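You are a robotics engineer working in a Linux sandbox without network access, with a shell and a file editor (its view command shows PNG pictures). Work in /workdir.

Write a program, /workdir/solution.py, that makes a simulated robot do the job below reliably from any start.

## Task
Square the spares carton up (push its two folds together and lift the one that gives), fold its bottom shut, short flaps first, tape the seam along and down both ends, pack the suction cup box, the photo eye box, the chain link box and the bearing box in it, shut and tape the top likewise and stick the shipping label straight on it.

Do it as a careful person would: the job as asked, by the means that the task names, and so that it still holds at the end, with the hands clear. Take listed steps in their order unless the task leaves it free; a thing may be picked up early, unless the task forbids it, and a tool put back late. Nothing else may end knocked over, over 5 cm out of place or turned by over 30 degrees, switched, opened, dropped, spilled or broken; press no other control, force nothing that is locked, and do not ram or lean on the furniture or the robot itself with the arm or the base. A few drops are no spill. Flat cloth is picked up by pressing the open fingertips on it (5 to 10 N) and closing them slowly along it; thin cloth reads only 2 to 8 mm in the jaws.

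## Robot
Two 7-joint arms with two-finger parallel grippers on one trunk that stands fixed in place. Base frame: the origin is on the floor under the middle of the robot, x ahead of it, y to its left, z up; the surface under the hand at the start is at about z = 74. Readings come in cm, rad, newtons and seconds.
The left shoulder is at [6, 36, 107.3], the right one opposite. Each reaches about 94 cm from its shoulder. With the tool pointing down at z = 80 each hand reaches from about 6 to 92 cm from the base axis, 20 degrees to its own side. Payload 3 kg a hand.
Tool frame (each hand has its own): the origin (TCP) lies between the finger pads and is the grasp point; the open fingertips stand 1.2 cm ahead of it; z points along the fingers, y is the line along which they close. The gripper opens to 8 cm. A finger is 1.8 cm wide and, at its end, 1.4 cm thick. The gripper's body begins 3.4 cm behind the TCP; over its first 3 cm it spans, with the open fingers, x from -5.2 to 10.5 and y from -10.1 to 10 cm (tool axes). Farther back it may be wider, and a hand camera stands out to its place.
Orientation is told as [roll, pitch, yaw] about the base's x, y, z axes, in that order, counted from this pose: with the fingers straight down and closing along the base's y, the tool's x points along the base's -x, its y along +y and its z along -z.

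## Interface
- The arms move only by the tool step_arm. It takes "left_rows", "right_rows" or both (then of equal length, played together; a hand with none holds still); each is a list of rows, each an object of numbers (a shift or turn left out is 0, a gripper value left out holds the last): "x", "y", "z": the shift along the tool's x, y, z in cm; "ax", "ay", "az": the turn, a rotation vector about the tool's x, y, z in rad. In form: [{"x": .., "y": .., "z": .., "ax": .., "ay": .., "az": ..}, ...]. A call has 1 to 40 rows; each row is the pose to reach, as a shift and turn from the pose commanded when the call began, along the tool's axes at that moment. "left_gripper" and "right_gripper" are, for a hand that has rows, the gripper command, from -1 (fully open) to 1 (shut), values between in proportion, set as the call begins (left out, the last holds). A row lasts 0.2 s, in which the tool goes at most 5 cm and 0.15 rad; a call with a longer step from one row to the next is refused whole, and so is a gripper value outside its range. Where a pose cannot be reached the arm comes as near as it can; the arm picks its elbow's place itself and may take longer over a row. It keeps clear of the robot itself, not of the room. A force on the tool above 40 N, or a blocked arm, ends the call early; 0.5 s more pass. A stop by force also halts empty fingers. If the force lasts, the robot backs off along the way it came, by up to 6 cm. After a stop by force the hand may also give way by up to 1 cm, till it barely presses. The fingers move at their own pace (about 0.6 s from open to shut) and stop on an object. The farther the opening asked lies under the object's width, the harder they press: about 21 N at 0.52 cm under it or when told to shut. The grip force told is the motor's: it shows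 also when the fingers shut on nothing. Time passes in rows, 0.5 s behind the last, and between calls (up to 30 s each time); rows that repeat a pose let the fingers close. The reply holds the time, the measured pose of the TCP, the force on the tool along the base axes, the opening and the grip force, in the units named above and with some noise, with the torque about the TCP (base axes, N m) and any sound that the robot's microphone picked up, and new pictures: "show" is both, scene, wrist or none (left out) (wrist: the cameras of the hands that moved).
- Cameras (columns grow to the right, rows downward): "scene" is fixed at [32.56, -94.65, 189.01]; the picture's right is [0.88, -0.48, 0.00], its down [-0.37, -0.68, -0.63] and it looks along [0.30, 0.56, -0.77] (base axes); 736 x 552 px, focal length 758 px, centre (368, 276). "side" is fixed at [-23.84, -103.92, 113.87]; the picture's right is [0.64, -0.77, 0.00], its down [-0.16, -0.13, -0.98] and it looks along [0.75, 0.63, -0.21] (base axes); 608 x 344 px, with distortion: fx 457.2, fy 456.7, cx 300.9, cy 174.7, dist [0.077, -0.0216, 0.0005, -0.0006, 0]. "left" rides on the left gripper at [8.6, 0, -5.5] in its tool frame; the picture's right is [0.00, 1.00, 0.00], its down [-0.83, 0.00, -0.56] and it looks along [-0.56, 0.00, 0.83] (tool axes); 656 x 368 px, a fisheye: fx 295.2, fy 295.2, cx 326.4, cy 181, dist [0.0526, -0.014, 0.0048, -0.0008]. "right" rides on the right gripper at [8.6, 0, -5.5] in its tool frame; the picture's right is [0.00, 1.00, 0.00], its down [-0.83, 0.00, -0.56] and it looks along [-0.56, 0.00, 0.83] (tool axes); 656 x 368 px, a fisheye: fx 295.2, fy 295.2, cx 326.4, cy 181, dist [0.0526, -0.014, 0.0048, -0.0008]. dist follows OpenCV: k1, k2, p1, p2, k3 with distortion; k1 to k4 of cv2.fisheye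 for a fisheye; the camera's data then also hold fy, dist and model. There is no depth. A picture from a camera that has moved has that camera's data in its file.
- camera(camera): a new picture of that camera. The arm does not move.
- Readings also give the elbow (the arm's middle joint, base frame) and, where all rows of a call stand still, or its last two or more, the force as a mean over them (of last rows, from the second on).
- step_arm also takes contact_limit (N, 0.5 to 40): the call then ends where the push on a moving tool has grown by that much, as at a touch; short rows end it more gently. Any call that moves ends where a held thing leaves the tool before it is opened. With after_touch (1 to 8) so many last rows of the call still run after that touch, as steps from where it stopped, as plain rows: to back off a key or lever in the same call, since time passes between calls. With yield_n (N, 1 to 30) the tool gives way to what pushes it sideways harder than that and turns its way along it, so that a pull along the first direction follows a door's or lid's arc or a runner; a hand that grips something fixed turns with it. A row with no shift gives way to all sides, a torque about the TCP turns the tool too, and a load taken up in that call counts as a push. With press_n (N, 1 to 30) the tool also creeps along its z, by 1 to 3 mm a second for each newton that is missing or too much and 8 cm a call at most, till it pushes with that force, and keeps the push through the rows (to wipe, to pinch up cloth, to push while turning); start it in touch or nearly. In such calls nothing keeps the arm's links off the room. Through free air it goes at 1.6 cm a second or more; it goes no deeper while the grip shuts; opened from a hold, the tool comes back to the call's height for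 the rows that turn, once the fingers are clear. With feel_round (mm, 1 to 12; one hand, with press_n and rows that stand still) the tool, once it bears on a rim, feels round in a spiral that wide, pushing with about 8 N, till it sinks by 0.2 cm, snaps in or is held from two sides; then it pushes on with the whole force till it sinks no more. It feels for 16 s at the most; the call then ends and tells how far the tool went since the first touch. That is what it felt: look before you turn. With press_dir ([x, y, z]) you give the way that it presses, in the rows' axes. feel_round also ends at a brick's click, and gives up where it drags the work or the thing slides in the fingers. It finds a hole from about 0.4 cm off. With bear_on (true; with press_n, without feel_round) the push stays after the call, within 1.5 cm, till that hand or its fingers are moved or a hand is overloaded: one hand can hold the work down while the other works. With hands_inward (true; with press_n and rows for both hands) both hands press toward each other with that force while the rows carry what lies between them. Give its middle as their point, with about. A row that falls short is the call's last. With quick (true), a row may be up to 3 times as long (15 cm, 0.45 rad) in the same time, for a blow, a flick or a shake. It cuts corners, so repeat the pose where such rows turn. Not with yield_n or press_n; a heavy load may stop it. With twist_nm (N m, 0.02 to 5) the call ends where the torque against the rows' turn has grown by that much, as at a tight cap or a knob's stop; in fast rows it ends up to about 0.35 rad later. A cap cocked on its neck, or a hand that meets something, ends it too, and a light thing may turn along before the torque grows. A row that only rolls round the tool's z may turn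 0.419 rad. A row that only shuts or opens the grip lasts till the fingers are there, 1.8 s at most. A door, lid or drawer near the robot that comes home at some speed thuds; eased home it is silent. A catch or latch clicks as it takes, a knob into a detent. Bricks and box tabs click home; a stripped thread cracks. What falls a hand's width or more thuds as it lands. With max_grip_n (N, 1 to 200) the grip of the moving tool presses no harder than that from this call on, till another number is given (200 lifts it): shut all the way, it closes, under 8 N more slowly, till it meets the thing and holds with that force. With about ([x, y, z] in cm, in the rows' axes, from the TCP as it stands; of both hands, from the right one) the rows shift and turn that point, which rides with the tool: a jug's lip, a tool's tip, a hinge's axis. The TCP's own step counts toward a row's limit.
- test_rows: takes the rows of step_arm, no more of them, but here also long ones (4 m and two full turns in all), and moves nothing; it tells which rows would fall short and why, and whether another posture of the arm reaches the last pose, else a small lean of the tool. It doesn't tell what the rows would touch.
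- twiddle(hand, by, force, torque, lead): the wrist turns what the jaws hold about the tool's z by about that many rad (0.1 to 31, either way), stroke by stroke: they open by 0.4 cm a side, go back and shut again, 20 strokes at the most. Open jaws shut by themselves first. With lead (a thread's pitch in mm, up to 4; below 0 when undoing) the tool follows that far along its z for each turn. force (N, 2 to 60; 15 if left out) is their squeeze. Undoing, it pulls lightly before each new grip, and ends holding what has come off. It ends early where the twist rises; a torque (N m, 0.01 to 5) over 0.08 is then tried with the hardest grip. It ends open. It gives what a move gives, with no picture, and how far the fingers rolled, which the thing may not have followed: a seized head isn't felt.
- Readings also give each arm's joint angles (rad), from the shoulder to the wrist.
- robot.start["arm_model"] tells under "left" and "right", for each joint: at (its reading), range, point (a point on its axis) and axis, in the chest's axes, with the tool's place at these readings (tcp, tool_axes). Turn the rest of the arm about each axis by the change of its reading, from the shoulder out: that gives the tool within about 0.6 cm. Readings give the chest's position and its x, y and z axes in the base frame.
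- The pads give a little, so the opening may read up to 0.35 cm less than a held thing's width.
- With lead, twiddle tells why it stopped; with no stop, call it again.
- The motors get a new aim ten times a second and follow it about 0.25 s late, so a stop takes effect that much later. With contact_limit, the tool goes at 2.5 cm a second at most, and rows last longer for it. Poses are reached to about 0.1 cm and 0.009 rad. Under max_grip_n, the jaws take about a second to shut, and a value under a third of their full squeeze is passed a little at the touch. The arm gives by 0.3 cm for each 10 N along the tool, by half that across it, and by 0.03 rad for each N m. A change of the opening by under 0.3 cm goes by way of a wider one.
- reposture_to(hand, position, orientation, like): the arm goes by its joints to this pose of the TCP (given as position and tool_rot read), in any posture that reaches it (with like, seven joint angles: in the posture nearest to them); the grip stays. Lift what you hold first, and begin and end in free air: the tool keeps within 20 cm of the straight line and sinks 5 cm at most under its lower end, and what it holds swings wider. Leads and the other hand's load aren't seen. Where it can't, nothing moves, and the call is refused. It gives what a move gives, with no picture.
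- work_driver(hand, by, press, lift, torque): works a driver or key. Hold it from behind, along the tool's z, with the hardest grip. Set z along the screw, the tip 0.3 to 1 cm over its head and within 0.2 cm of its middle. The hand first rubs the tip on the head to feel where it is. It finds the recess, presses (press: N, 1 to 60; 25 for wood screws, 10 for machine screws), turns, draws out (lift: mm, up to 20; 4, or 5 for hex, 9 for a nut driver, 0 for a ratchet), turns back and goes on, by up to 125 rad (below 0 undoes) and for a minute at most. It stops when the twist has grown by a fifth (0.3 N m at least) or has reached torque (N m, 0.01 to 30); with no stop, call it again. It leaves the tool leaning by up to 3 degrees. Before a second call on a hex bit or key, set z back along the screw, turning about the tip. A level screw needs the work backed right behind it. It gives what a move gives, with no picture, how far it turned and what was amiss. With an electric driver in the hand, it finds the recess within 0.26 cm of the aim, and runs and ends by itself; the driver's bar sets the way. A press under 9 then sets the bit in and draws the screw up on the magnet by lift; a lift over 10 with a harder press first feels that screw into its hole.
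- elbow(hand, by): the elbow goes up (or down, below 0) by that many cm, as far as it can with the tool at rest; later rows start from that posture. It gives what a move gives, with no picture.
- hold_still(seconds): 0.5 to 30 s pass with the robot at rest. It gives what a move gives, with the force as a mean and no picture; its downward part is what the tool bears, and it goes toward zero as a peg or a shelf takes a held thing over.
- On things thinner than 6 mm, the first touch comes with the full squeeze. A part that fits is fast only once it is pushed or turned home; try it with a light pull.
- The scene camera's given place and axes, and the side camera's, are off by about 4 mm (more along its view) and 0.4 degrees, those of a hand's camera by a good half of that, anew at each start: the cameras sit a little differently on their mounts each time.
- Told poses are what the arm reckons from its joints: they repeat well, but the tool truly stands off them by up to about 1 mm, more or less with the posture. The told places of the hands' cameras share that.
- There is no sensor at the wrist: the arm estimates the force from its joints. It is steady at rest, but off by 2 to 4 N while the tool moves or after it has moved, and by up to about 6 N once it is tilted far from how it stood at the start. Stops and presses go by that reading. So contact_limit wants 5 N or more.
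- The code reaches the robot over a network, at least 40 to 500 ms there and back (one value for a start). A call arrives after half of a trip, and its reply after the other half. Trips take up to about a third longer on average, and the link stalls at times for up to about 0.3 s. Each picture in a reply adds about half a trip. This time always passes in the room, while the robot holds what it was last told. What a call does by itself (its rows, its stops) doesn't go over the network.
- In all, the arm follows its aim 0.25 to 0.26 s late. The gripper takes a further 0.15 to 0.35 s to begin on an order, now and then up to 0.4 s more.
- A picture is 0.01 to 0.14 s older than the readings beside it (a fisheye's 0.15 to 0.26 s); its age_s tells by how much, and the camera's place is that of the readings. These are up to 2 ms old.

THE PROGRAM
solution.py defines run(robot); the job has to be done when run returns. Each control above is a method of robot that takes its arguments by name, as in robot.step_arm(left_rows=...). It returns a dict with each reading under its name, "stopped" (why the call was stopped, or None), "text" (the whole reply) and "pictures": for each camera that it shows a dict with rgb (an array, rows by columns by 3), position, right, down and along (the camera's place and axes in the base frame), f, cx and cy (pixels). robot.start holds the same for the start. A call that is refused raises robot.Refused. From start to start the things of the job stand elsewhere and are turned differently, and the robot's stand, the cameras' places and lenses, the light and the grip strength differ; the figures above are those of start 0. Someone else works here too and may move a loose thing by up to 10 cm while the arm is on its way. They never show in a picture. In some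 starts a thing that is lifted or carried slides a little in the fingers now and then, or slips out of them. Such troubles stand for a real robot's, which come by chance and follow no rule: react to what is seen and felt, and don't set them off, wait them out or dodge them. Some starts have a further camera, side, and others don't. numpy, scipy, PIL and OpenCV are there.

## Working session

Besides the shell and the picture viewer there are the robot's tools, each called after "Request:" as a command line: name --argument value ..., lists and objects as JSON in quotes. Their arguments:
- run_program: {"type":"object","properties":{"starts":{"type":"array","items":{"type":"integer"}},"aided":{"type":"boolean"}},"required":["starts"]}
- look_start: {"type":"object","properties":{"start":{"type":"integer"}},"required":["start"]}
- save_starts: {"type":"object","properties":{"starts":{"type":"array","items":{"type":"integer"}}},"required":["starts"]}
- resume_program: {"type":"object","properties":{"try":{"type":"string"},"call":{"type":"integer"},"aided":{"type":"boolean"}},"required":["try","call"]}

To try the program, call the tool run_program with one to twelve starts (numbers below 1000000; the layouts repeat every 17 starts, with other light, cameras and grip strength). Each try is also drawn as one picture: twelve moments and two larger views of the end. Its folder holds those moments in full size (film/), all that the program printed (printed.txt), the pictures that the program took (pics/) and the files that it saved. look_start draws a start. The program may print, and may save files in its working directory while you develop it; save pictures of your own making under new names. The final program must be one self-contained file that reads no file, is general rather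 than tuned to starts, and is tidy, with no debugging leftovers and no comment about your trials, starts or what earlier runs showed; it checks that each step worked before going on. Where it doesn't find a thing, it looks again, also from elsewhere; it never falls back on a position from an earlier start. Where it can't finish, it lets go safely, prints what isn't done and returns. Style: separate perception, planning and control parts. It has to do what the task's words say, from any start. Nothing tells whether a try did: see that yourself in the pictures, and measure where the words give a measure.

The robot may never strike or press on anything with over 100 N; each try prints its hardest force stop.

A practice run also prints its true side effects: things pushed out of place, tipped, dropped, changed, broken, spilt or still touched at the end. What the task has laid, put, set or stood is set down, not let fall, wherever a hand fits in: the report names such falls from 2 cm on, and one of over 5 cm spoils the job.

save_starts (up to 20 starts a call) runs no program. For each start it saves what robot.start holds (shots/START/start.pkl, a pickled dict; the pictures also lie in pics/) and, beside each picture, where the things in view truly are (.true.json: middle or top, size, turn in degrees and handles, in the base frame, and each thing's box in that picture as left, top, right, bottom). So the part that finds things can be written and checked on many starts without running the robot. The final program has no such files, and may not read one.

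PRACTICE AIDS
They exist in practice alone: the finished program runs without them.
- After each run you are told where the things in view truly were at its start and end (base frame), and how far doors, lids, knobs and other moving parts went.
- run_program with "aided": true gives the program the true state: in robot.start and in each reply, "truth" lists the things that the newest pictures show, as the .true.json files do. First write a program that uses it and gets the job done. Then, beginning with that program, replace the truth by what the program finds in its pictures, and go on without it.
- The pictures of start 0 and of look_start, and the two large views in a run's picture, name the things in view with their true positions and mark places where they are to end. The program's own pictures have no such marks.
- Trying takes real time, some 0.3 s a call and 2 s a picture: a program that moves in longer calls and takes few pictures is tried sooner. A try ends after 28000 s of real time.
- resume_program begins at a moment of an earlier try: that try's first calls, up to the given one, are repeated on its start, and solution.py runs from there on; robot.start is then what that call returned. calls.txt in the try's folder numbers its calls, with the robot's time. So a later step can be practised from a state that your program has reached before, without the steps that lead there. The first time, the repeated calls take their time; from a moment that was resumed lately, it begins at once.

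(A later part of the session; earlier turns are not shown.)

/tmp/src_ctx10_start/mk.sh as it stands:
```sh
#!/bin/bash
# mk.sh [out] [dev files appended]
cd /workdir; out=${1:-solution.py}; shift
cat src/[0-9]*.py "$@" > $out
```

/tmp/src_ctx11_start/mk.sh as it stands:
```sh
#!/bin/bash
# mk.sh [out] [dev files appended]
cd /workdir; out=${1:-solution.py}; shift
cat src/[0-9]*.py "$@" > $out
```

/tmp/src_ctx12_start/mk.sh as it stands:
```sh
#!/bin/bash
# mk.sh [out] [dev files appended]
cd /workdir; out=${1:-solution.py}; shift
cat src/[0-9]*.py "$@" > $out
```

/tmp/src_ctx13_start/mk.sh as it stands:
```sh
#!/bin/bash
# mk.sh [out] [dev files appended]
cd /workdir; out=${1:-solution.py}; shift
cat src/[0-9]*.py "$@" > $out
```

Request:
run_program --starts '[36,45,49,77,78,80,82,84]' --aided true

```text
start 36: the program ran to its end; ended at 1899 s after 904 calls; force stops 0; side effects: none; picture: runs/059_start36/film.png
truly, at the start (base frame, cm): spares carton middle [73.5, -22.5, 74.2], turned -78.0 degrees; suction cup box middle [62.0, -3.5, 75.8], turned -5.0 degrees; spares carton inside top [69.1, -23.4, 81.8], turned -78.0 degrees; photo eye box middle [69.1, 6.0, 75.5], turned -162.0 degrees; chain link box middle [78.8, -4.2, 75.3], turned -15.0 degrees; bearing box middle [83.1, 5.0, 75.7], turned -12.0 degrees; shipping label middle [90.8, -9.4, 81.5], turned -88.0 degrees; spares carton back bottom flap middle [67.9, -39.0, 75.1], turned to 0.0 degrees (shut 90.0, open 0.0); spares carton right bottom flap middle [69.0, -42.4, 74.4], turned to -0.0 degrees (shut 90.0, open 0.0); spares carton front bottom flap middle [64.8, -24.4, 74.2], turned to 0.0 degrees (shut 90.0, open 0.0); spares carton left bottom flap middle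 [64.5, -20.8, 74.8], turned to 0.0 degrees (shut 90.0, open 0.0); spares carton back wall middle [76.6, -37.2, 75.1], turned to 178.0 degrees (shut 90.0, open 0.0); spares carton right wall middle [77.3, -40.6, 74.4], turned to 2.0 degrees (shut 90.0, open 0.0); spares carton left wall middle [72.8, -19.1, 74.8], turned to 2.0 degrees (shut 90.0, open 0.0); spares carton back top flap middle [85.3, -35.3, 75.1], turned to 0.0 degrees (shut 90.0, open 0.0); spares carton right top flap middle [85.6, -38.9, 74.4], turned to -0.0 degrees (shut 90.0, open 0.0)
truly, at the end (base frame, cm): spares carton middle [68.3, -25.6, 79.2], turned -80.0 degrees; suction cup box middle [63.9, -26.2, 76.1], turned 10.0 degrees; spares carton inside top [60.7, -26.9, 74.8], turned -80.0 degrees; photo eye box middle [63.5, -26.3, 79.4], turned -170.0 degrees; chain link box middle [55.8, -27.9, 75.6], turned 99.0 degrees; bearing box middle [56.0, -27.8, 78.6], turned 99.0 degrees; shipping label middle [64.0, -26.7, 84.5], turned 10.0 degrees; spares carton right top flap middle [62.0, -34.2, 83.9], turned to 89.9 degrees (shut 90.0, open 0.0); spares carton right wall middle [62.6, -37.9, 79.2], turned to 89.9 degrees (shut 90.0, open 0.0); spares carton back top flap middle [56.9, -27.6, 84.3], turned to 90.1 degrees (shut 90.0, open 0.0); spares carton front top flap middle [64.5, -26.2, 84.3], turned to 90.3 degrees (shut 90.0, open 0.0); spares carton back wall middle [53.1, -28.2, 79.2], turned to 90.1 degrees (shut 90.0, open 0.0); spares carton right bottom flap middle [62.0, -34.2, 74.5], turned to 89.7 degrees (shut 90.0, open 0.0); red tape gun middle [77.4, -66.0, 76.9], turned 15.0 degrees
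truly, parts that move: spares carton back bottom flap turns from 90 (shut) to 0 (open) degrees: 0 at the start, -10 to 90.3 on the way, 90 at the end; spares carton right bottom flap turns from 90 (shut) to 0 (open) degrees: -0 at the start, -4.6 to 119.1 on the way, 89.7 at the end; spares carton front bottom flap turns from 90 (shut) to 0 (open) degrees: 0 at the start, -1.2 to 90.3 on the way, 90 at the end; spares carton left bottom flap turns from 90 (shut) to 0 (open) degrees: 0 at the start, -5.6 to 116.6 on the way, 89.7 at the end; spares carton back wall turns from 90 (shut) to 0 (open) degrees: 178 at the start, 45 to 178 on the way, 90.1 at the end; spares carton right wall turns from 90 (shut) to 0 (open) degrees: 2 at the start, 2 to 135 on the way, 89.9 at the end; spares carton left wall turns from 90 (shut) to 0 (open) degrees: 2 at the start, 2 to 135 on the way, 89.9 at the end; spares carton back top flap turns from 90 (shut) to 0 (open) degrees: 0 at the start, -136.9 to 90.3 on the way, 90.1 at the end
  [754] TROUBLE s4 stopped in row 4 (right hand): the held thing left the tool < return_gun:2554 carry_gun:2541 go:2228 travel:2149 [ 48.  42. 114.] [ 73. -65.  84.]
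  [1867] find_label L(64.0,-26.7,84.5,-80) e0.1/0 ON LID (0.4,-0.1,0.0,0)
  [1895] find_label L(64.0,-26.7,84.5,-80) e0.0/0 ON LID (0.2,-0.1,0.0,0)
DONE clock 1898 calls 904 pics 114 real 1929 cpu 325 MB 394

start 45: the program ran to its end; ended at 1664 s after 862 calls; force stops 0; side effects: none; picture: runs/059_start45/film.png
truly, at the start (base frame, cm): spares carton middle [65.8, -13.3, 74.2], turned -81.0 degrees; suction cup box middle [63.2, 10.0, 75.8], turned 8.0 degrees; spares carton inside top [61.4, -14.0, 81.8], turned -81.0 degrees; photo eye box middle [76.2, 8.7, 75.5], turned 68.0 degrees; chain link box middle [61.4, 20.9, 75.3], turned 42.0 degrees; bearing box middle [90.1, -10.8, 75.7], turned 54.0 degrees; shipping label middle [88.7, 12.9, 81.5], turned -115.0 degrees; spares carton back wall middle [68.1, -28.1, 75.1], turned to 178.0 degrees (shut 90.0, open 0.0); spares carton back bottom flap middle [59.4, -29.5, 75.1], turned to 0.0 degrees (shut 90.0, open 0.0); spares carton right bottom flap middle [60.3, -32.9, 74.4], turned to -0.0 degrees (shut 90.0, open 0.0); spares carton right wall middle [68.7, -31.5, 74.4], turned to 2.0 degrees (shut 90.0, open 0.0); spares carton front bottom flap middle [57.0, -14.6, 74.2], turned to 0.0 degrees (shut 90.0, open 0.0); spares carton back top flap middle [76.9, -26.7, 75.1], turned to 0.0 degrees (shut 90.0, open 0.0); spares carton left bottom flap middle [56.9, -11.1, 74.8], turned to 0.0 degrees (shut 90.0, open 0.0); spares carton left wall middle [65.2, -9.8, 74.8], turned to 2.0 degrees (shut 90.0, open 0.0); spares carton right top flap middle [77.1, -30.2, 74.4], turned to -0.0 degrees (shut 90.0, open 0.0)
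truly, at the end (base frame, cm): spares carton middle [70.8, -33.5, 79.2], turned -80.0 degrees; suction cup box middle [66.3, -34.2, 76.1], turned 11.0 degrees; spares carton inside top [63.2, -34.9, 74.8], turned -80.0 degrees; photo eye box middle [66.0, -34.4, 79.4], turned -169.0 degrees; chain link box middle [58.1, -35.8, 75.6], turned 101.0 degrees; bearing box middle [58.4, -35.7, 78.6], turned -170.0 degrees; shipping label middle [66.5, -33.8, 84.5], turned -169.0 degrees; spares carton right top flap middle [64.5, -42.2, 83.9], turned to 89.9 degrees (shut 90.0, open 0.0); spares carton back top flap middle [59.4, -35.6, 84.3], turned to 90.1 degrees (shut 90.0, open 0.0); spares carton right wall middle [65.2, -45.9, 79.2], turned to 89.9 degrees (shut 90.0, open 0.0); spares carton front top flap middle [67.0, -34.2, 84.3], turned to 90.2 degrees (shut 90.0, open 0.0); spares carton back wall middle [55.6, -36.3, 79.2], turned to 90.1 degrees (shut 90.0, open 0.0); spares carton left top flap middle [61.9, -27.7, 83.9], turned to 89.9 degrees (shut 90.0, open 0.0); spares carton back bottom flap middle [59.4, -35.6, 74.2], turned to 90.0 degrees (shut 90.0, open 0.0); spares carton front bottom flap middle [67.0, -34.2, 74.2], turned to 90.0 degrees (shut 90.0, open 0.0); spares carton left wall middle [61.2, -23.9, 79.2], turned to 89.9 degrees (shut 90.0, open 0.0)
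truly, parts that move: spares carton back wall turns from 90 (shut) to 0 (open) degrees: 178 at the start, 45 to 178 on the way, 90.1 at the end; spares carton back bottom flap turns from 90 (shut) to 0 (open) degrees: 0 at the start, -9.7 to 90.3 on the way, 90 at the end; spares carton right bottom flap turns from 90 (shut) to 0 (open) degrees: -0 at the start, -4.9 to 120 on the way, 89.7 at the end; spares carton right wall turns from 90 (shut) to 0 (open) degrees: 2 at the start, 2 to 135 on the way, 89.9 at the end; spares carton front bottom flap turns from 90 (shut) to 0 (open) degrees: 0 at the start, -1.2 to 90.3 on the way, 90 at the end; spares carton back top flap turns from 90 (shut) to 0 (open) degrees: 0 at the start, -137 to 90.3 on the way, 90.1 at the end; spares carton left bottom flap turns from 90 (shut) to 0 (open) degrees: 0 at the start, -4.7 to 117.2 on the way, 89.7 at the end; spares carton left wall turns from 90 (shut) to 0 (open) degrees: 2 at the start, 2 to 135 on the way, 89.9 at the end
  [1631] find_label L(66.5,-33.8,84.5,-79) e0.1/0 ON LID (-0.6,0.0,0.0,0)
  [1661] find_label L(66.6,-33.8,84.5,-79) e0.1/0 ON LID (-0.7,0.0,0.0,0)
DONE clock 1664 calls 862 pics 108 real 1765 cpu 301 MB 395

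start 49: the program ran to its end; ended at 1787 s after 889 calls; force stops 0; side effects: none; picture: runs/059_start49/film.png
truly, at the start (base frame, cm): spares carton middle [72.5, -34.5, 74.2], turned -90.0 degrees; suction cup box middle [61.5, -14.0, 75.8], turned -87.0 degrees; spares carton inside top [68.0, -34.5, 81.8], turned -90.0 degrees; photo eye box middle [77.0, -3.1, 75.5], turned 131.0 degrees; chain link box middle [90.2, -25.6, 75.3], turned -20.0 degrees; bearing box middle [76.6, -16.6, 75.7], turned 97.0 degrees; shipping label middle [86.5, -9.0, 81.5], turned -90.0 degrees; spares carton front bottom flap middle [63.6, -34.5, 74.2], turned to 0.0 degrees (shut 90.0, open 0.0); spares carton left bottom flap middle [64.0, -31.0, 74.8], turned to 0.0 degrees (shut 90.0, open 0.0); spares carton back bottom flap middle [63.6, -49.5, 75.1], turned to 0.0 degrees (shut 90.0, open 0.0); spares carton right bottom flap middle [64.0, -53.0, 74.4], turned to -0.0 degrees (shut 90.0, open 0.0)
truly, at the end (base frame, cm): spares carton middle [70.9, -33.6, 79.2], turned -80.0 degrees; suction cup box middle [66.1, -34.5, 76.1], turned 10.0 degrees; spares carton inside top [63.3, -34.9, 74.8], turned -80.0 degrees; photo eye box middle [65.9, -34.4, 79.4], turned -169.0 degrees; chain link box middle [58.4, -35.8, 75.6], turned 100.0 degrees; bearing box middle [58.6, -35.7, 78.6], turned -169.0 degrees; shipping label middle [66.6, -34.0, 84.5], turned -169.0 degrees; spares carton right top flap middle [64.6, -42.2, 83.9], turned to 89.9 degrees (shut 90.0, open 0.0); spares carton back top flap middle [59.5, -35.6, 84.3], turned to 90.1 degrees (shut 90.0, open 0.0); spares carton right wall middle [65.3, -45.9, 79.2], turned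 to 89.9 degrees (shut 90.0, open 0.0); spares carton front top flap middle [67.1, -34.2, 84.3], turned to 90.2 degrees (shut 90.0, open 0.0); spares carton back wall middle [55.8, -36.3, 79.2], turned to 90.1 degrees (shut 90.0, open 0.0); spares carton left top flap middle [62.0, -27.7, 83.9], turned to 89.9 degrees (shut 90.0, open 0.0); spares carton right bottom flap middle [64.6, -42.2, 74.5], turned to 89.7 degrees (shut 90.0, open 0.0); spares carton back bottom flap middle [59.5, -35.6, 74.2], turned to 90.0 degrees (shut 90.0, open 0.0); spares carton front bottom flap middle [67.1, -34.2, 74.2], turned to 90.0 degrees (shut 90.0, open 0.0)
truly, parts that move: spares carton front bottom flap turns from 90 (shut) to 0 (open) degrees: 0 at the start, -1.2 to 90.3 on the way, 90 at the end; spares carton left bottom flap turns from 90 (shut) to 0 (open) degrees: 0 at the start, -3.9 to 118 on the way, 89.7 at the end; spares carton back bottom flap turns from 90 (shut) to 0 (open) degrees: 0 at the start, -10.1 to 90.3 on the way, 90 at the end; spares carton right bottom flap turns from 90 (shut) to 0 (open) degrees: -0 at the start, -5.8 to 121.4 on the way, 89.7 at the end; spares carton back wall turns from 90 (shut) to 0 (open) degrees: 178 at the start, 45 to 178 on the way, 90.1 at the end; spares carton right wall turns from 90 (shut) to 0 (open) degrees: 2 at the start, 2 to 135 on the way, 89.9 at the end; spares carton right top flap turns from 90 (shut) to 0 (open) degrees: -0 at the start, -5.1 to 120.2 on the way, 89.9 at the end; spares carton back top flap turns from 90 (shut) to 0 (open) degrees: 0 at the start, -138.2 to 90.3 on the way, 90.1 at the end
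  [1751] find_label L(66.9,-34.0,84.5,-79) e0.3/0 ON LID (-0.4,0.0,0.0,1)
  [1784] find_label L(66.9,-34.0,84.5,-79) e0.3/0 ON LID (-0.6,0.0,0.0,1)
DONE clock 1787 calls 889 pics 110 real 1851 cpu 310 MB 394

start 77: the program ran to its end; ended at 1612 s after 817 calls; force stops 0; side effects: none; picture: runs/059_start77/film.png
truly, at the start (base frame, cm): spares carton middle [67.6, -17.3, 74.2], turned -64.0 degrees; suction cup box middle [68.4, 23.1, 75.8], turned 84.0 degrees; spares carton inside top [63.6, -19.3, 81.8], turned -64.0 degrees; photo eye box middle [61.5, 21.6, 75.5], turned 85.0 degrees; chain link box middle [71.0, 8.3, 75.3], turned 150.0 degrees; bearing box middle [77.5, 23.3, 75.7], turned 38.0 degrees; shipping label middle [89.0, 14.4, 81.5], turned -87.0 degrees; spares carton back bottom flap middle [66.2, -34.7, 75.1], turned to 0.0 degrees (shut 90.0, open 0.0); spares carton front bottom flap middle [59.6, -21.2, 74.2], turned to 0.0 degrees (shut 90.0, open 0.0); spares carton left bottom flap middle [58.4, -17.9, 74.8], turned to 0.0 degrees (shut 90.0, open 0.0); spares carton right bottom flap middle [68.1, -37.6, 74.4], turned to -0.0 degrees (shut 90.0, open 0.0); spares carton back wall middle [74.2, -30.8, 75.1], turned to 178.0 degrees (shut 90.0, open 0.0); spares carton left wall middle [66.1, -14.1, 74.8], turned to 2.0 degrees (shut 90.0, open 0.0); spares carton right wall middle [75.8, -33.9, 74.4], turned to 2.0 degrees (shut 90.0, open 0.0); spares carton back top flap middle [82.2, -26.8, 75.1], turned to 0.0 degrees (shut 90.0, open 0.0); spares carton left top flap middle [73.7, -10.4, 74.8], turned to 0.0 degrees (shut 90.0, open 0.0)
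truly, at the end (base frame, cm): spares carton middle [70.9, -33.6, 79.2], turned -80.0 degrees; suction cup box middle [66.5, -34.3, 76.1], turned -169.0 degrees; spares carton inside top [63.4, -34.9, 74.8], turned -80.0 degrees; photo eye box middle [66.2, -34.4, 79.4], turned -170.0 degrees; chain link box middle [58.4, -35.8, 75.6], turned -80.0 degrees; bearing box middle [58.7, -35.9, 78.6], turned 100.0 degrees; shipping label middle [66.7, -34.0, 84.5], turned -170.0 degrees; spares carton right top flap middle [64.7, -42.2, 83.9], turned to 89.9 degrees (shut 90.0, open 0.0); spares carton back top flap middle [59.6, -35.6, 84.3], turned to 90.2 degrees (shut 90.0, open 0.0); spares carton right wall middle [65.4, -46.0, 79.2], turned to 89.9 degrees (shut 90.0, open 0.0); spares carton front top flap middle [67.2, -34.2, 84.3], turned to 90.2 degrees (shut 90.0, open 0.0); spares carton back wall middle [55.8, -36.3, 79.2], turned to 90.1 degrees (shut 90.0, open 0.0); spares carton left top flap middle [62.0, -27.7, 83.9], turned to 89.9 degrees (shut 90.0, open 0.0); spares carton right bottom flap middle [64.7, -42.2, 74.5], turned to 89.7 degrees (shut 90.0, open 0.0); spares carton back bottom flap middle [59.6, -35.6, 74.2], turned to 90.0 degrees (shut 90.0, open 0.0); spares carton front bottom flap middle [67.2, -34.2, 74.2], turned to 90.0 degrees (shut 90.0, open 0.0)
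truly, parts that move: spares carton back bottom flap turns from 90 (shut) to 0 (open) degrees: 0 at the start, -10.1 to 90.3 on the way, 90 at the end; spares carton front bottom flap turns from 90 (shut) to 0 (open) degrees: 0 at the start, -1 to 90.3 on the way, 90 at the end; spares carton left bottom flap turns from 90 (shut) to 0 (open) degrees: 0 at the start, -4.5 to 117.5 on the way, 89.7 at the end; spares carton right bottom flap turns from 90 (shut) to 0 (open) degrees: -0 at the start, -5.8 to 119.1 on the way, 89.7 at the end; spares carton back wall turns from 90 (shut) to 0 (open) degrees: 178 at the start, 45 to 178 on the way, 90.1 at the end; spares carton left wall turns from 90 (shut) to 0 (open) degrees: 2 at the start, 2 to 135 on the way, 89.9 at the end; spares carton right wall turns from 90 (shut) to 0 (open) degrees: 2 at the start, 2 to 135 on the way, 89.9 at the end; spares carton back top flap turns from 90 (shut) to 0 (open) degrees: 0 at the start, -137.2 to 90.3 on the way, 90.2 at the end
  [1088] find_packed be B(-5.0,-0.3,0.2,0) e0.7/0 OFF B(62.6,-10.7,78.8,57)
  [1578] find_label L(66.6,-34.0,84.5,-80) e0.2/0 ON LID (-0.5,-0.0,0.0,-0)
  [1608] find_label L(66.5,-34.0,84.5,-80) e0.2/0 ON LID (-0.5,0.0,0.0,-0)
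DONE clock 1612 calls 817 pics 102 real 1668 cpu 283 MB 386

start 78: the program ran to its end; ended at 1821 s after 874 calls; force stops 0; side effects: none; picture: runs/059_start78/film.png
truly, at the start (base frame, cm): spares carton middle [69.0, -26.5, 74.2], turned -84.0 degrees; suction cup box middle [70.6, -3.1, 75.8], turned -108.0 degrees; spares carton inside top [64.6, -27.0, 81.8], turned -84.0 degrees; photo eye box middle [73.4, 20.1, 75.5], turned -110.0 degrees; chain link box middle [91.0, -12.3, 75.3], turned 51.0 degrees; bearing box middle [58.4, -9.2, 75.7], turned -30.0 degrees; shipping label middle [89.5, 3.2, 81.5], turned -117.0 degrees; spares carton back bottom flap middle [61.8, -42.3, 75.1], turned to 0.0 degrees (shut 90.0, open 0.0); spares carton front bottom flap middle [60.2, -27.4, 74.2], turned to 0.0 degrees (shut 90.0, open 0.0); spares carton left bottom flap middle [60.2, -23.9, 74.8], turned to 0.0 degrees (shut 90.0, open 0.0); spares carton right bottom flap middle [62.5, -45.8, 74.4], turned to -0.0 degrees (shut 90.0, open 0.0); spares carton back wall middle [70.6, -41.4, 75.1], turned to 178.0 degrees (shut 90.0, open 0.0); spares carton left wall middle [68.7, -23.0, 74.8], turned to 2.0 degrees (shut 90.0, open 0.0); spares carton right wall middle [71.0, -44.9, 74.4], turned to 2.0 degrees (shut 90.0, open 0.0); spares carton back top flap middle [79.5, -40.4, 75.1], turned to 0.0 degrees (shut 90.0, open 0.0); spares carton front top flap middle [77.9, -25.5, 74.2], turned to 0.0 degrees (shut 90.0, open 0.0)
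truly, at the end (base frame, cm): spares carton middle [70.7, -33.5, 79.2], turned -80.0 degrees; suction cup box middle [66.3, -34.2, 76.1], turned 10.0 degrees; spares carton inside top [63.2, -34.9, 74.8], turned -80.0 degrees; photo eye box middle [66.1, -34.2, 79.4], turned 10.0 degrees; chain link box middle [58.2, -35.8, 75.8], turned 101.0 degrees; bearing box middle [58.6, -35.8, 78.8], turned 101.0 degrees; shipping label middle [66.5, -34.0, 84.5], turned -171.0 degrees; spares carton right top flap middle [64.5, -42.1, 83.9], turned to 89.9 degrees (shut 90.0, open 0.0); spares carton back top flap middle [59.4, -35.6, 84.3], turned to 90.1 degrees (shut 90.0, open 0.0); spares carton right wall middle [65.2, -45.9, 79.2], turned to 89.9 degrees (shut 90.0, open 0.0); spares carton front top flap middle [67.0, -34.2, 84.3], turned to 90.2 degrees (shut 90.0, open 0.0); spares carton back wall middle [55.6, -36.3, 79.2], turned to 90.1 degrees (shut 90.0, open 0.0); spares carton left top flap middle [61.9, -27.6, 83.9], turned to 89.9 degrees (shut 90.0, open 0.0); spares carton right bottom flap middle [64.5, -42.1, 74.5], turned to 89.7 degrees (shut 90.0, open 0.0); spares carton back bottom flap middle [59.4, -35.6, 74.2], turned to 90.0 degrees (shut 90.0, open 0.0); spares carton front bottom flap middle [67.0, -34.2, 74.2], turned to 90.0 degrees (shut 90.0, open 0.0)
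truly, parts that move: spares carton back bottom flap turns from 90 (shut) to 0 (open) degrees: 0 at the start, -10.1 to 90.5 on the way, 90 at the end; spares carton front bottom flap turns from 90 (shut) to 0 (open) degrees: 0 at the start, -1.5 to 90.3 on the way, 90 at the end; spares carton left bottom flap turns from 90 (shut) to 0 (open) degrees: 0 at the start, -4.2 to 118.6 on the way, 89.7 at the end; spares carton right bottom flap turns from 90 (shut) to 0 (open) degrees: -0 at the start, -5.7 to 120.1 on the way, 89.7 at the end; spares carton back wall turns from 90 (shut) to 0 (open) degrees: 178 at the start, 45 to 178 on the way, 90.1 at the end; spares carton left wall turns from 90 (shut) to 0 (open) degrees: 2 at the start, 2 to 135 on the way, 89.9 at the end; spares carton right wall turns from 90 (shut) to 0 (open) degrees: 2 at the start, 2 to 135 on the way, 89.9 at the end; spares carton back top flap turns from 90 (shut) to 0 (open) degrees: 0 at the start, -137 to 90.3 on the way, 90.1 at the end
  [277] track_carton C(69.7,-33.3,6)L k2 f0,0,0,0 e0.7/0/0 OFF C(69.8,-33.9,6)L k2 f0,0,0,0
  [354] track_carton C(65.1,-26.7,0)L k31 f-1,-0,-2,0 e0.6/0/0 OFF C(64.5,-26.9,0)L k31 f0,0,0,0
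  [1786] find_label L(66.4,-33.8,84.5,-81) e0.2/0 ON LID (-0.5,0.0,0.0,-1)
  [1818] find_label L(66.3,-33.8,84.5,-81) e0.2/0 ON LID (-0.5,-0.0,0.0,-1)
DONE clock 1821 calls 874 pics 108 real 1835 cpu 313 MB 391

start 80: the program ran to its end; ended at 1914 s after 1006 calls; force stops 0; side effects: none; picture: runs/059_start80/film.png
truly, at the start (base frame, cm): spares carton middle [69.3, -21.0, 74.2], turned -80.0 degrees; suction cup box middle [65.7, -3.1, 75.8], turned -90.0 degrees; spares carton inside top [64.9, -21.7, 81.8], turned -80.0 degrees; photo eye box middle [78.6, 3.0, 75.5], turned -105.0 degrees; chain link box middle [69.3, 21.4, 75.3], turned 32.0 degrees; bearing box middle [69.9, 12.5, 75.7], turned -33.0 degrees; shipping label middle [88.7, 11.7, 81.5], turned -107.0 degrees; spares carton front bottom flap middle [60.6, -22.5, 74.2], turned to 0.0 degrees (shut 90.0, open 0.0); spares carton left bottom flap middle [60.4, -18.9, 74.8], turned to 0.0 degrees (shut 90.0, open 0.0); spares carton back bottom flap middle [63.1, -37.2, 75.1], turned to 0.0 degrees (shut 90.0, open 0.0); spares carton right bottom flap middle [64.0, -40.6, 74.4], turned to -0.0 degrees (shut 90.0, open 0.0); spares carton left wall middle [68.8, -17.5, 74.8], turned to 2.0 degrees (shut 90.0, open 0.0); spares carton back wall middle [71.8, -35.8, 75.1], turned to 178.0 degrees (shut 90.0, open 0.0); spares carton right wall middle [72.4, -39.3, 74.4], turned to 2.0 degrees (shut 90.0, open 0.0); spares carton left top flap middle [77.1, -16.1, 74.8], turned to 0.0 degrees (shut 90.0, open 0.0); spares carton front top flap middle [78.1, -19.5, 74.2], turned to 0.0 degrees (shut 90.0, open 0.0)
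truly, at the end (base frame, cm): spares carton middle [73.9, -29.7, 79.2], turned -80.0 degrees; suction cup box middle [69.5, -30.3, 76.1], turned -171.0 degrees; spares carton inside top [66.3, -30.9, 74.8], turned -80.0 degrees; photo eye box middle [69.1, -30.3, 79.4], turned -170.0 degrees; chain link box middle [61.2, -31.8, 75.6], turned 100.0 degrees; bearing box middle [61.6, -31.8, 78.6], turned -80.0 degrees; shipping label middle [69.7, -30.0, 84.5], turned -171.0 degrees; spares carton right top flap middle [67.6, -38.2, 83.9], turned to 89.9 degrees (shut 90.0, open 0.0); spares carton back top flap middle [62.5, -31.6, 84.3], turned to 90.2 degrees (shut 90.0, open 0.0); spares carton right wall middle [68.2, -42.0, 79.2], turned to 89.8 degrees (shut 90.0, open 0.0); spares carton back wall middle [58.8, -32.2, 79.2], turned to 90.2 degrees (shut 90.0, open 0.0); spares carton front top flap middle [70.1, -30.3, 84.3], turned to 90.2 degrees (shut 90.0, open 0.0); spares carton right bottom flap middle [67.6, -38.2, 74.5], turned to 89.7 degrees (shut 90.0, open 0.0); spares carton left top flap middle [65.1, -23.7, 83.9], turned to 89.9 degrees (shut 90.0, open 0.0); spares carton back bottom flap middle [62.5, -31.6, 74.2], turned to 90.0 degrees (shut 90.0, open 0.0)
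truly, parts that move: spares carton front bottom flap turns from 90 (shut) to 0 (open) degrees: 0 at the start, -1.5 to 90.3 on the way, 90 at the end; spares carton left bottom flap turns from 90 (shut) to 0 (open) degrees: 0 at the start, -4.9 to 120.6 on the way, 89.7 at the end; spares carton back bottom flap turns from 90 (shut) to 0 (open) degrees: 0 at the start, -9.9 to 90.3 on the way, 90 at the end; spares carton right bottom flap turns from 90 (shut) to 0 (open) degrees: -0 at the start, -4.7 to 119.4 on the way, 89.7 at the end; spares carton left wall turns from 90 (shut) to 0 (open) degrees: 2 at the start, 2 to 135 on the way, 89.8 at the end; spares carton back wall turns from 90 (shut) to 0 (open) degrees: 178 at the start, 45 to 178 on the way, 90.2 at the end; spares carton right wall turns from 90 (shut) to 0 (open) degrees: 2 at the start, 2 to 135 on the way, 89.8 at the end; spares carton left top flap turns from 90 (shut) to 0 (open) degrees: 0 at the start, -4.9 to 115.4 on the way, 89.9 at the end
  [100] find_box ph None 
  [142] find_box ph None 
  [258] find_carton C(64.3,-27.6,1)L k3 f3,-0,-10,0 e0.2/0/10 OFF C(64.4,-27.6,1)L k2 f0,0,0,0
  [1448] TROUBLE s11 nothing is felt where the carton should be < tape:2493 use_gun:2585 run_tape:2619  [ 67. -16.  86.] [50. 13. 89.]
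  [1534] is_taped False [1.  1.  0.5]
  [1543] is_taped False [1.  1.  0.5]
  [1882] find_label L(69.6,-29.9,84.5,-81) e0.2/0 ON LID (-0.4,0.1,0.0,-0)
  [1911] find_label L(69.6,-29.8,84.5,-81) e0.2/0 ON LID (-0.6,0.1,0.0,-1)
DONE clock 1914 calls 1006 pics 122 real 1997 cpu 341 MB 400

start 82: the program ran to its end; ended at 2093 s after 930 calls; force stops 0; side effects: none; picture: runs/059_start82/film.png
truly, at the start (base frame, cm): spares carton middle [69.1, -33.9, 74.2], turned -76.0 degrees; suction cup box middle [72.3, 6.8, 75.8], turned 14.0 degrees; spares carton inside top [64.8, -35.0, 81.8], turned -76.0 degrees; photo eye box middle [66.6, -3.7, 75.5], turned -66.0 degrees; chain link box middle [65.8, 14.9, 75.3], turned 3.0 degrees; bearing box middle [68.0, -14.0, 75.7], turned -126.0 degrees; shipping label middle [77.9, -5.8, 81.5], turned -94.0 degrees; spares carton left bottom flap middle [60.0, -32.6, 74.8], turned to 0.0 degrees (shut 90.0, open 0.0); spares carton front bottom flap middle [60.5, -36.1, 74.2], turned to 0.0 degrees (shut 90.0, open 0.0); spares carton back bottom flap middle [64.2, -50.6, 75.1], turned to 0.0 degrees (shut 90.0, open 0.0); label feeder middle [80.5, -6.0, 77.7], turned -94.0 degrees; spares carton left wall middle [68.2, -30.5, 74.8], turned to 2.0 degrees (shut 90.0, open 0.0); spares carton right bottom flap middle [65.5, -53.9, 74.4], turned to -0.0 degrees (shut 90.0, open 0.0)
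truly, at the end (base frame, cm): spares carton middle [70.9, -33.7, 79.2], turned -80.0 degrees; suction cup box middle [66.1, -34.5, 76.1], turned 9.0 degrees; spares carton inside top [63.3, -34.9, 74.8], turned -80.0 degrees; photo eye box middle [65.9, -34.4, 79.4], turned 10.0 degrees; chain link box middle [58.3, -35.9, 75.6], turned 99.0 degrees; bearing box middle [58.4, -35.9, 78.6], turned -80.0 degrees; shipping label middle [66.7, -33.8, 84.5], turned -171.0 degrees; spares carton right top flap middle [64.5, -42.2, 83.9], turned to 89.9 degrees (shut 90.0, open 0.0); spares carton back top flap middle [59.5, -35.6, 84.3], turned to 90.1 degrees (shut 90.0, open 0.0); spares carton right wall middle [65.2, -46.0, 79.2], turned to 89.9 degrees (shut 90.0, open 0.0); spares carton front top flap middle [67.1, -34.3, 84.3], turned to 90.2 degrees (shut 90.0, open 0.0); spares carton back wall middle [55.7, -36.3, 79.2], turned to 90.1 degrees (shut 90.0, open 0.0); spares carton left top flap middle [62.1, -27.7, 83.9], turned to 89.9 degrees (shut 90.0, open 0.0); spares carton right bottom flap middle [64.5, -42.2, 74.5], turned to 89.7 degrees (shut 90.0, open 0.0); spares carton back bottom flap middle [59.5, -35.6, 74.2], turned to 90.0 degrees (shut 90.0, open 0.0); spares carton front bottom flap middle [67.1, -34.3, 74.2], turned to 90.0 degrees (shut 90.0, open 0.0)
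truly, parts that move: spares carton left bottom flap turns from 90 (shut) to 0 (open) degrees: 0 at the start, -5.4 to 120.3 on the way, 89.7 at the end; spares carton front bottom flap turns from 90 (shut) to 0 (open) degrees: 0 at the start, -1.4 to 90.3 on the way, 90 at the end; spares carton back bottom flap turns from 90 (shut) to 0 (open) degrees: 0 at the start, -9.8 to 90.3 on the way, 90 at the end; spares carton left wall turns from 90 (shut) to 0 (open) degrees: 2 at the start, 2 to 135 on the way, 89.9 at the end; spares carton right bottom flap turns from 90 (shut) to 0 (open) degrees: -0 at the start, -4.2 to 118.5 on the way, 89.7 at the end; spares carton back wall turns from 90 (shut) to 0 (open) degrees: 178 at the start, 45 to 178 on the way, 90.1 at the end; spares carton right wall turns from 90 (shut) to 0 (open) degrees: 2 at the start, 2 to 135 on the way, 89.9 at the end; spares carton back top flap turns from 90 (shut) to 0 (open) degrees: 0 at the start, -137.4 to 90.3 on the way, 90.1 at the end
  [662] find_held G(79.9,-42.5,101.0,-150) e0.2 roller[-0.1 -0.  -0.2] slid [-1.4  0.   0.9] 1 SLID
  [1062] TROUBLE s6 the left hand does not hold what it should < pack:2457 put_in:2474 take:2405 taking_box:1477 [77. 25. 77.] [ 54. -56. 110.]
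  [1075] find_packed su None 
  [1625] TROUBLE s11 the right hand does not hold what it should < tape:2492 take_gun:2532 taking_gun:1322 [ 53.  -8. 110.] [ 74. -67.  83.]
  [1661] is_taped False [0.   0.95 0.  ]
  [2053] find_label L(66.9,-34.0,84.5,-81) e0.3/0 ON LID (-0.6,0.1,0.0,-1)
  [2088] find_label L(66.9,-34.0,84.5,-81) e0.3/0 ON LID (-0.6,0.1,0.0,-1)
DONE clock 2093 calls 930 pics 118 real 2020 cpu 355 MB 404

start 84: the program ran to its end; ended at 1932 s after 945 calls; force stops 0; side effects: none; picture: runs/059_start84/film.png
truly, at the start (base frame, cm): spares carton middle [70.6, -14.9, 74.2], turned -71.0 degrees; suction cup box middle [63.6, 6.4, 75.8], turned 101.0 degrees; spares carton inside top [66.4, -16.3, 81.8], turned -71.0 degrees; photo eye box middle [74.2, 13.7, 75.5], turned -53.0 degrees; chain link box middle [85.7, 22.3, 75.3], turned 9.0 degrees; bearing box middle [76.6, 32.5, 75.7], turned -7.0 degrees; shipping label middle [89.5, 8.7, 81.5], turned -121.0 degrees; spares carton left bottom flap middle [61.5, -14.3, 74.8], turned to 0.0 degrees (shut 90.0, open 0.0); spares carton front bottom flap middle [62.2, -17.7, 74.2], turned to 0.0 degrees (shut 90.0, open 0.0); spares carton left wall middle [69.5, -11.6, 74.8], turned to 2.0 degrees (shut 90.0, open 0.0); spares carton back bottom flap middle [67.0, -31.9, 75.1], turned to 0.0 degrees (shut 90.0, open 0.0); spares carton back wall middle [75.4, -29.1, 75.1], turned to 178.0 degrees (shut 90.0, open 0.0); spares carton right bottom flap middle [68.5, -35.1, 74.4], turned to -0.0 degrees (shut 90.0, open 0.0); spares carton right wall middle [76.6, -32.4, 74.4], turned to 2.0 degrees (shut 90.0, open 0.0); spares carton left top flap middle [77.5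, -8.8, 74.8], turned to 0.0 degrees (shut 90.0, open 0.0); spares carton front top flap middle [79.0, -12.0, 74.2], turned to 0.0 degrees (shut 90.0, open 0.0)
truly, at the end (base frame, cm): spares carton middle [73.7, -29.5, 79.2], turned -80.0 degrees; suction cup box middle [69.1, -30.4, 76.1], turned -170.0 degrees; spares carton inside top [66.2, -30.9, 74.8], turned -80.0 degrees; photo eye box middle [68.9, -30.4, 79.4], turned 11.0 degrees; chain link box middle [61.0, -31.8, 75.6], turned 100.0 degrees; bearing box middle [61.4, -31.9, 78.6], turned 10.0 degrees; shipping label middle [69.5, -29.9, 84.5], turned -169.0 degrees; spares carton right top flap middle [67.4, -38.1, 83.9], turned to 89.9 degrees (shut 90.0, open 0.0); spares carton back top flap middle [62.3, -31.6, 84.3], turned to 90.1 degrees (shut 90.0, open 0.0); spares carton right wall middle [68.1, -41.9, 79.2], turned to 89.9 degrees (shut 90.0, open 0.0); spares carton back wall middle [58.6, -32.2, 79.2], turned to 90.1 degrees (shut 90.0, open 0.0); spares carton front top flap middle [70.0, -30.2, 84.3], turned to 90.2 degrees (shut 90.0, open 0.0); spares carton right bottom flap middle [67.4, -38.1, 74.5], turned to 89.7 degrees (shut 90.0, open 0.0); spares carton left top flap middle [64.9, -23.6, 83.9], turned to 89.9 degrees (shut 90.0, open 0.0); spares carton back bottom flap middle [62.3, -31.6, 74.2], turned to 90.0 degrees (shut 90.0, open 0.0)
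truly, parts that move: spares carton left bottom flap turns from 90 (shut) to 0 (open) degrees: 0 at the start, -4.7 to 118.2 on the way, 89.7 at the end; spares carton front bottom flap turns from 90 (shut) to 0 (open) degrees: 0 at the start, -1.4 to 90.3 on the way, 90 at the end; spares carton left wall turns from 90 (shut) to 0 (open) degrees: 2 at the start, 2 to 135 on the way, 89.9 at the end; spares carton back bottom flap turns from 90 (shut) to 0 (open) degrees: 0 at the start, -9.6 to 90.5 on the way, 90 at the end; spares carton back wall turns from 90 (shut) to 0 (open) degrees: 178 at the start, 45 to 178 on the way, 90.1 at the end; spares carton right bottom flap turns from 90 (shut) to 0 (open) degrees: -0 at the start, -4.7 to 120.7 on the way, 89.7 at the end; spares carton right wall turns from 90 (shut) to 0 (open) degrees: 2 at the start, 2 to 135 on the way, 89.9 at the end; spares carton left top flap turns from 90 (shut) to 0 (open) degrees: 0 at the start, -4.9 to 114.8 on the way, 89.9 at the end
  [86] find_box su B(64.0,4.3,78.2,-77) e3.3/2 OFF B(63.6,6.4,75.8,-79)
  [86] TROUBLE s1 the suction cup box has been moved < shift:2417 take:2404 approach_box:2399  [63.  9. 89.] [ 69. -22. 113.]
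  [104] find_box su B(64.0,4.3,78.2,-79) e3.2/0 OFF B(63.6,6.4,75.8,-79)
  [104] TROUBLE s1 the suction cup box has been moved < shift:2417 take:2404 approach_box:2399  [63.  9. 89.] [ 69. -22. 113.]
  [122] find_box su B(64.0,4.3,78.2,-77) e3.2/2 OFF B(63.6,6.4,75.8,-79)
  [122] TROUBLE s1 the suction cup box has been moved < shift:2417 take:2404 approach_box:2399  [63.  9. 89.] [ 69. -22. 113.]
  [611] TROUBLE s4 stopped (right hand): the held thing left the tool < tape:2493 use_gun:2571 carry_gun:2541  [ 54.  -8. 117.] [ 83. -55.  92.]
  [645] is_taped False [0.  0.1 0. ]
  [1896] find_label L(69.7,-29.9,84.5,-79) e0.3/0 ON LID (-0.4,0.0,0.0,0)
  [1928] find_label L(69.8,-29.8,84.5,-79) e0.3/0 ON LID (-0.5,0.0,0.0,1)
DONE clock 1932 calls 945 pics 124 real 1973 cpu 369 MB 399
```

```bash
cd /workdir; cat dev/logs.py | cut -c1-220; grep -n -E "find_box" runs/059_start84/lines.txt | head -12 | cut -c1-100; grep -n "find_box ph" runs/059_start80/lines.txt | head -6 | cut -c1-100; grep -B4 -A6 "nothing is felt" runs/059_start80/lines.txt | cut -c1-150
```

```text
"""loads the current sources and log.pkl files"""
import sys, subprocess, glob, os; sys.path.insert(0,'/workdir/dev')
_f=f'/tmp/m{os.getpid()}.py'; subprocess.run(['/workdir/src/mk.sh',_f,'dev/truth.py','dev/log.py']); exec(compile(open(_f).read(),_f,'exec')); _register()
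np.set_printoptions(precision=2,suppress=True,linewidth=170)
def load_log(run): return pickle.load(open(glob.glob(f'/workdir/runs/{run}*')[0]+'/log.pkl','rb'))
def sheet(images,cols,scale=1.0,out='/workdir/pics/m.png',names=None):
    ims=[cv2.resize(i,None,fx=scale,fy=scale,interpolation=cv2.INTER_AREA if scale<1 else cv2.INTER_CUBIC) for i in images]
    for k,i in enumerate(ims): cv2.putText(i,str(names[k] if names else k),(3,14),0,.5,(255,255,0),1)
    ims+= [ims[0]*0]*(-len(ims)%cols)
    cv2.imwrite(out,np.vstack([np.hstack(ims[i:i+cols]) for i in range(0,len(ims),cols)])[...,::-1])
print=_print
def drawn(p,things,scale=2,around=(),half=None):
    im=cv2.resize(p.rgb,None,fx=scale,fy=scale,interpolation=cv2.INTER_CUBIC)
    for t,c in zip(things,[(0,255,0),(255,0,255),(0,255,255),(255,255,0)]*3):
        if t is None: continue
        for s in outline_in([p],t,around):
            for q in (s.pixels+.5)*scale-.5: cv2.circle(im,tuple((q*16).round().astype(int)),14,c,-1,cv2.LINE_AA,4)
    if half:
        u,v=(p.pixels(next(t for t in things if t).pose.p).clip(0,(655,367))*scale).astype(int); im=np.pad(im,((half,half),(half,half),(0,0)))[v:v+2*half,u:u+2*half]
    return im[::-1,::-1].copy()
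SURVEYS=['048_start11','049_start7','049_start14','049_start2','049_start9']+[f'051_start{i}' for i in range(17,29)]
def survey(run):
    f=f'/workdir/runs/{run}/survey7.pkl'
    if not os.path.exists(f): pickle.dump([a[0] for s,n,a,k,o in load_log(run) if n.startswith('calibrate')][0],open(f,'wb'))
    return pickle.load(open(f,'rb'))
def cal(run): return pickle.load(open(f'/workdir/runs/{run}/cal.pkl','rb'))
def recal(P,m):
    for p in P: p.pose=p.told@m[p.hand]
    return P
FULL=SURVEYS[:5]
def calls(run,*names):
    m=cal(run)[0]
    return [(s,n,(recal(a[0],m),*a[1:]),k,o) for s,n,a,k,o in load_log(run) if n in names]
5:  [86] find_box su B(64.0,4.3,78.2,-77) e3.3/2 OFF B(63.6,6.4,75.8,-79)
7:  [95] find_box su B(63.7,6.3,75.8,-79) e0.1/0
8:  [104] find_box su B(64.0,4.3,78.2,-79) e3.2/0 OFF B(63.6,6.4,75.8,-79)
10:  [113] find_box su B(63.7,6.3,75.8,-79) e0.1/0
11:  [122] find_box su B(64.0,4.3,78.2,-77) e3.2/2 OFF B(63.6,6.4,75.8,-79)
13:  [131] find_box su B(63.7,6.3,75.8,-79) e0.1/0
14:  [140] find_box su B(63.6,6.4,75.8,-79) e0.1/0
15:  [167] find_box su B(67.6,31.0,75.8,-90) e0.2/0
16:  [177] find_box ch B(85.9,22.2,75.3,9) e0.2/0
17:  [192] find_box ch B(80.8,22.3,75.3,9) e0.2/0
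18:  [203] find_box ch B(80.6,22.5,75.3,9) e0.1/0
19:  [225] find_box ch B(79.6,25.0,75.3,1) e0.0/0
5:  [78] find_box ph B(78.5,3.1,75.5,75) e0.1/0
6:  [100] find_box ph None 
7:  [128] find_box ph B(77.9,6.6,75.5,-0) e0.1/0
8:  [142] find_box ph None 
9:  [166] find_box ph B(77.9,6.6,75.5,-0) e0.1/0
10:  [196] find_box ph B(82.6,31.2,75.5,-0) e0.2/0
  [1357] track_carton C(66.4,-15.4,29) k90 f50,87,36,83 e0.4/1/0
  [1378] felt 5 -1.7 -2.1 -1.8 -2.1 1.3 3.7
  [1399] felt 9 -4.3 -4.9 -4.7 -4.6 -3.8 -3.7 -3.6 -2.9 0.6 6.4
  [1448] felt 13 2.9 3.1 2.5 2.2 1.4 1.1 0.8 0.9 1.5 1.5 2.2 5.1 6.5 8.3
  [1448] TROUBLE s11 nothing is felt where the carton should be < tape:2493 use_gun:2585 run_tape:2619  [ 67. -16.  86.] [50. 13. 89.]
  [1464] heard snap
  [1518] find_gun G(86.2,-56.8,76.9,34) e0.2 roller[-0.  -0.2  0. ] 9s
  [1534] find_carton C(66.5,-15.7,30) k90 f90,90,90,90 e0.1/0/0
  [1534] is_taped False [1.  1.  0.5]
  [1543] is_taped False [1.  1.  0.5]
  [1559] find_gun G(86.2,-56.8,76.9,34)  9s
```

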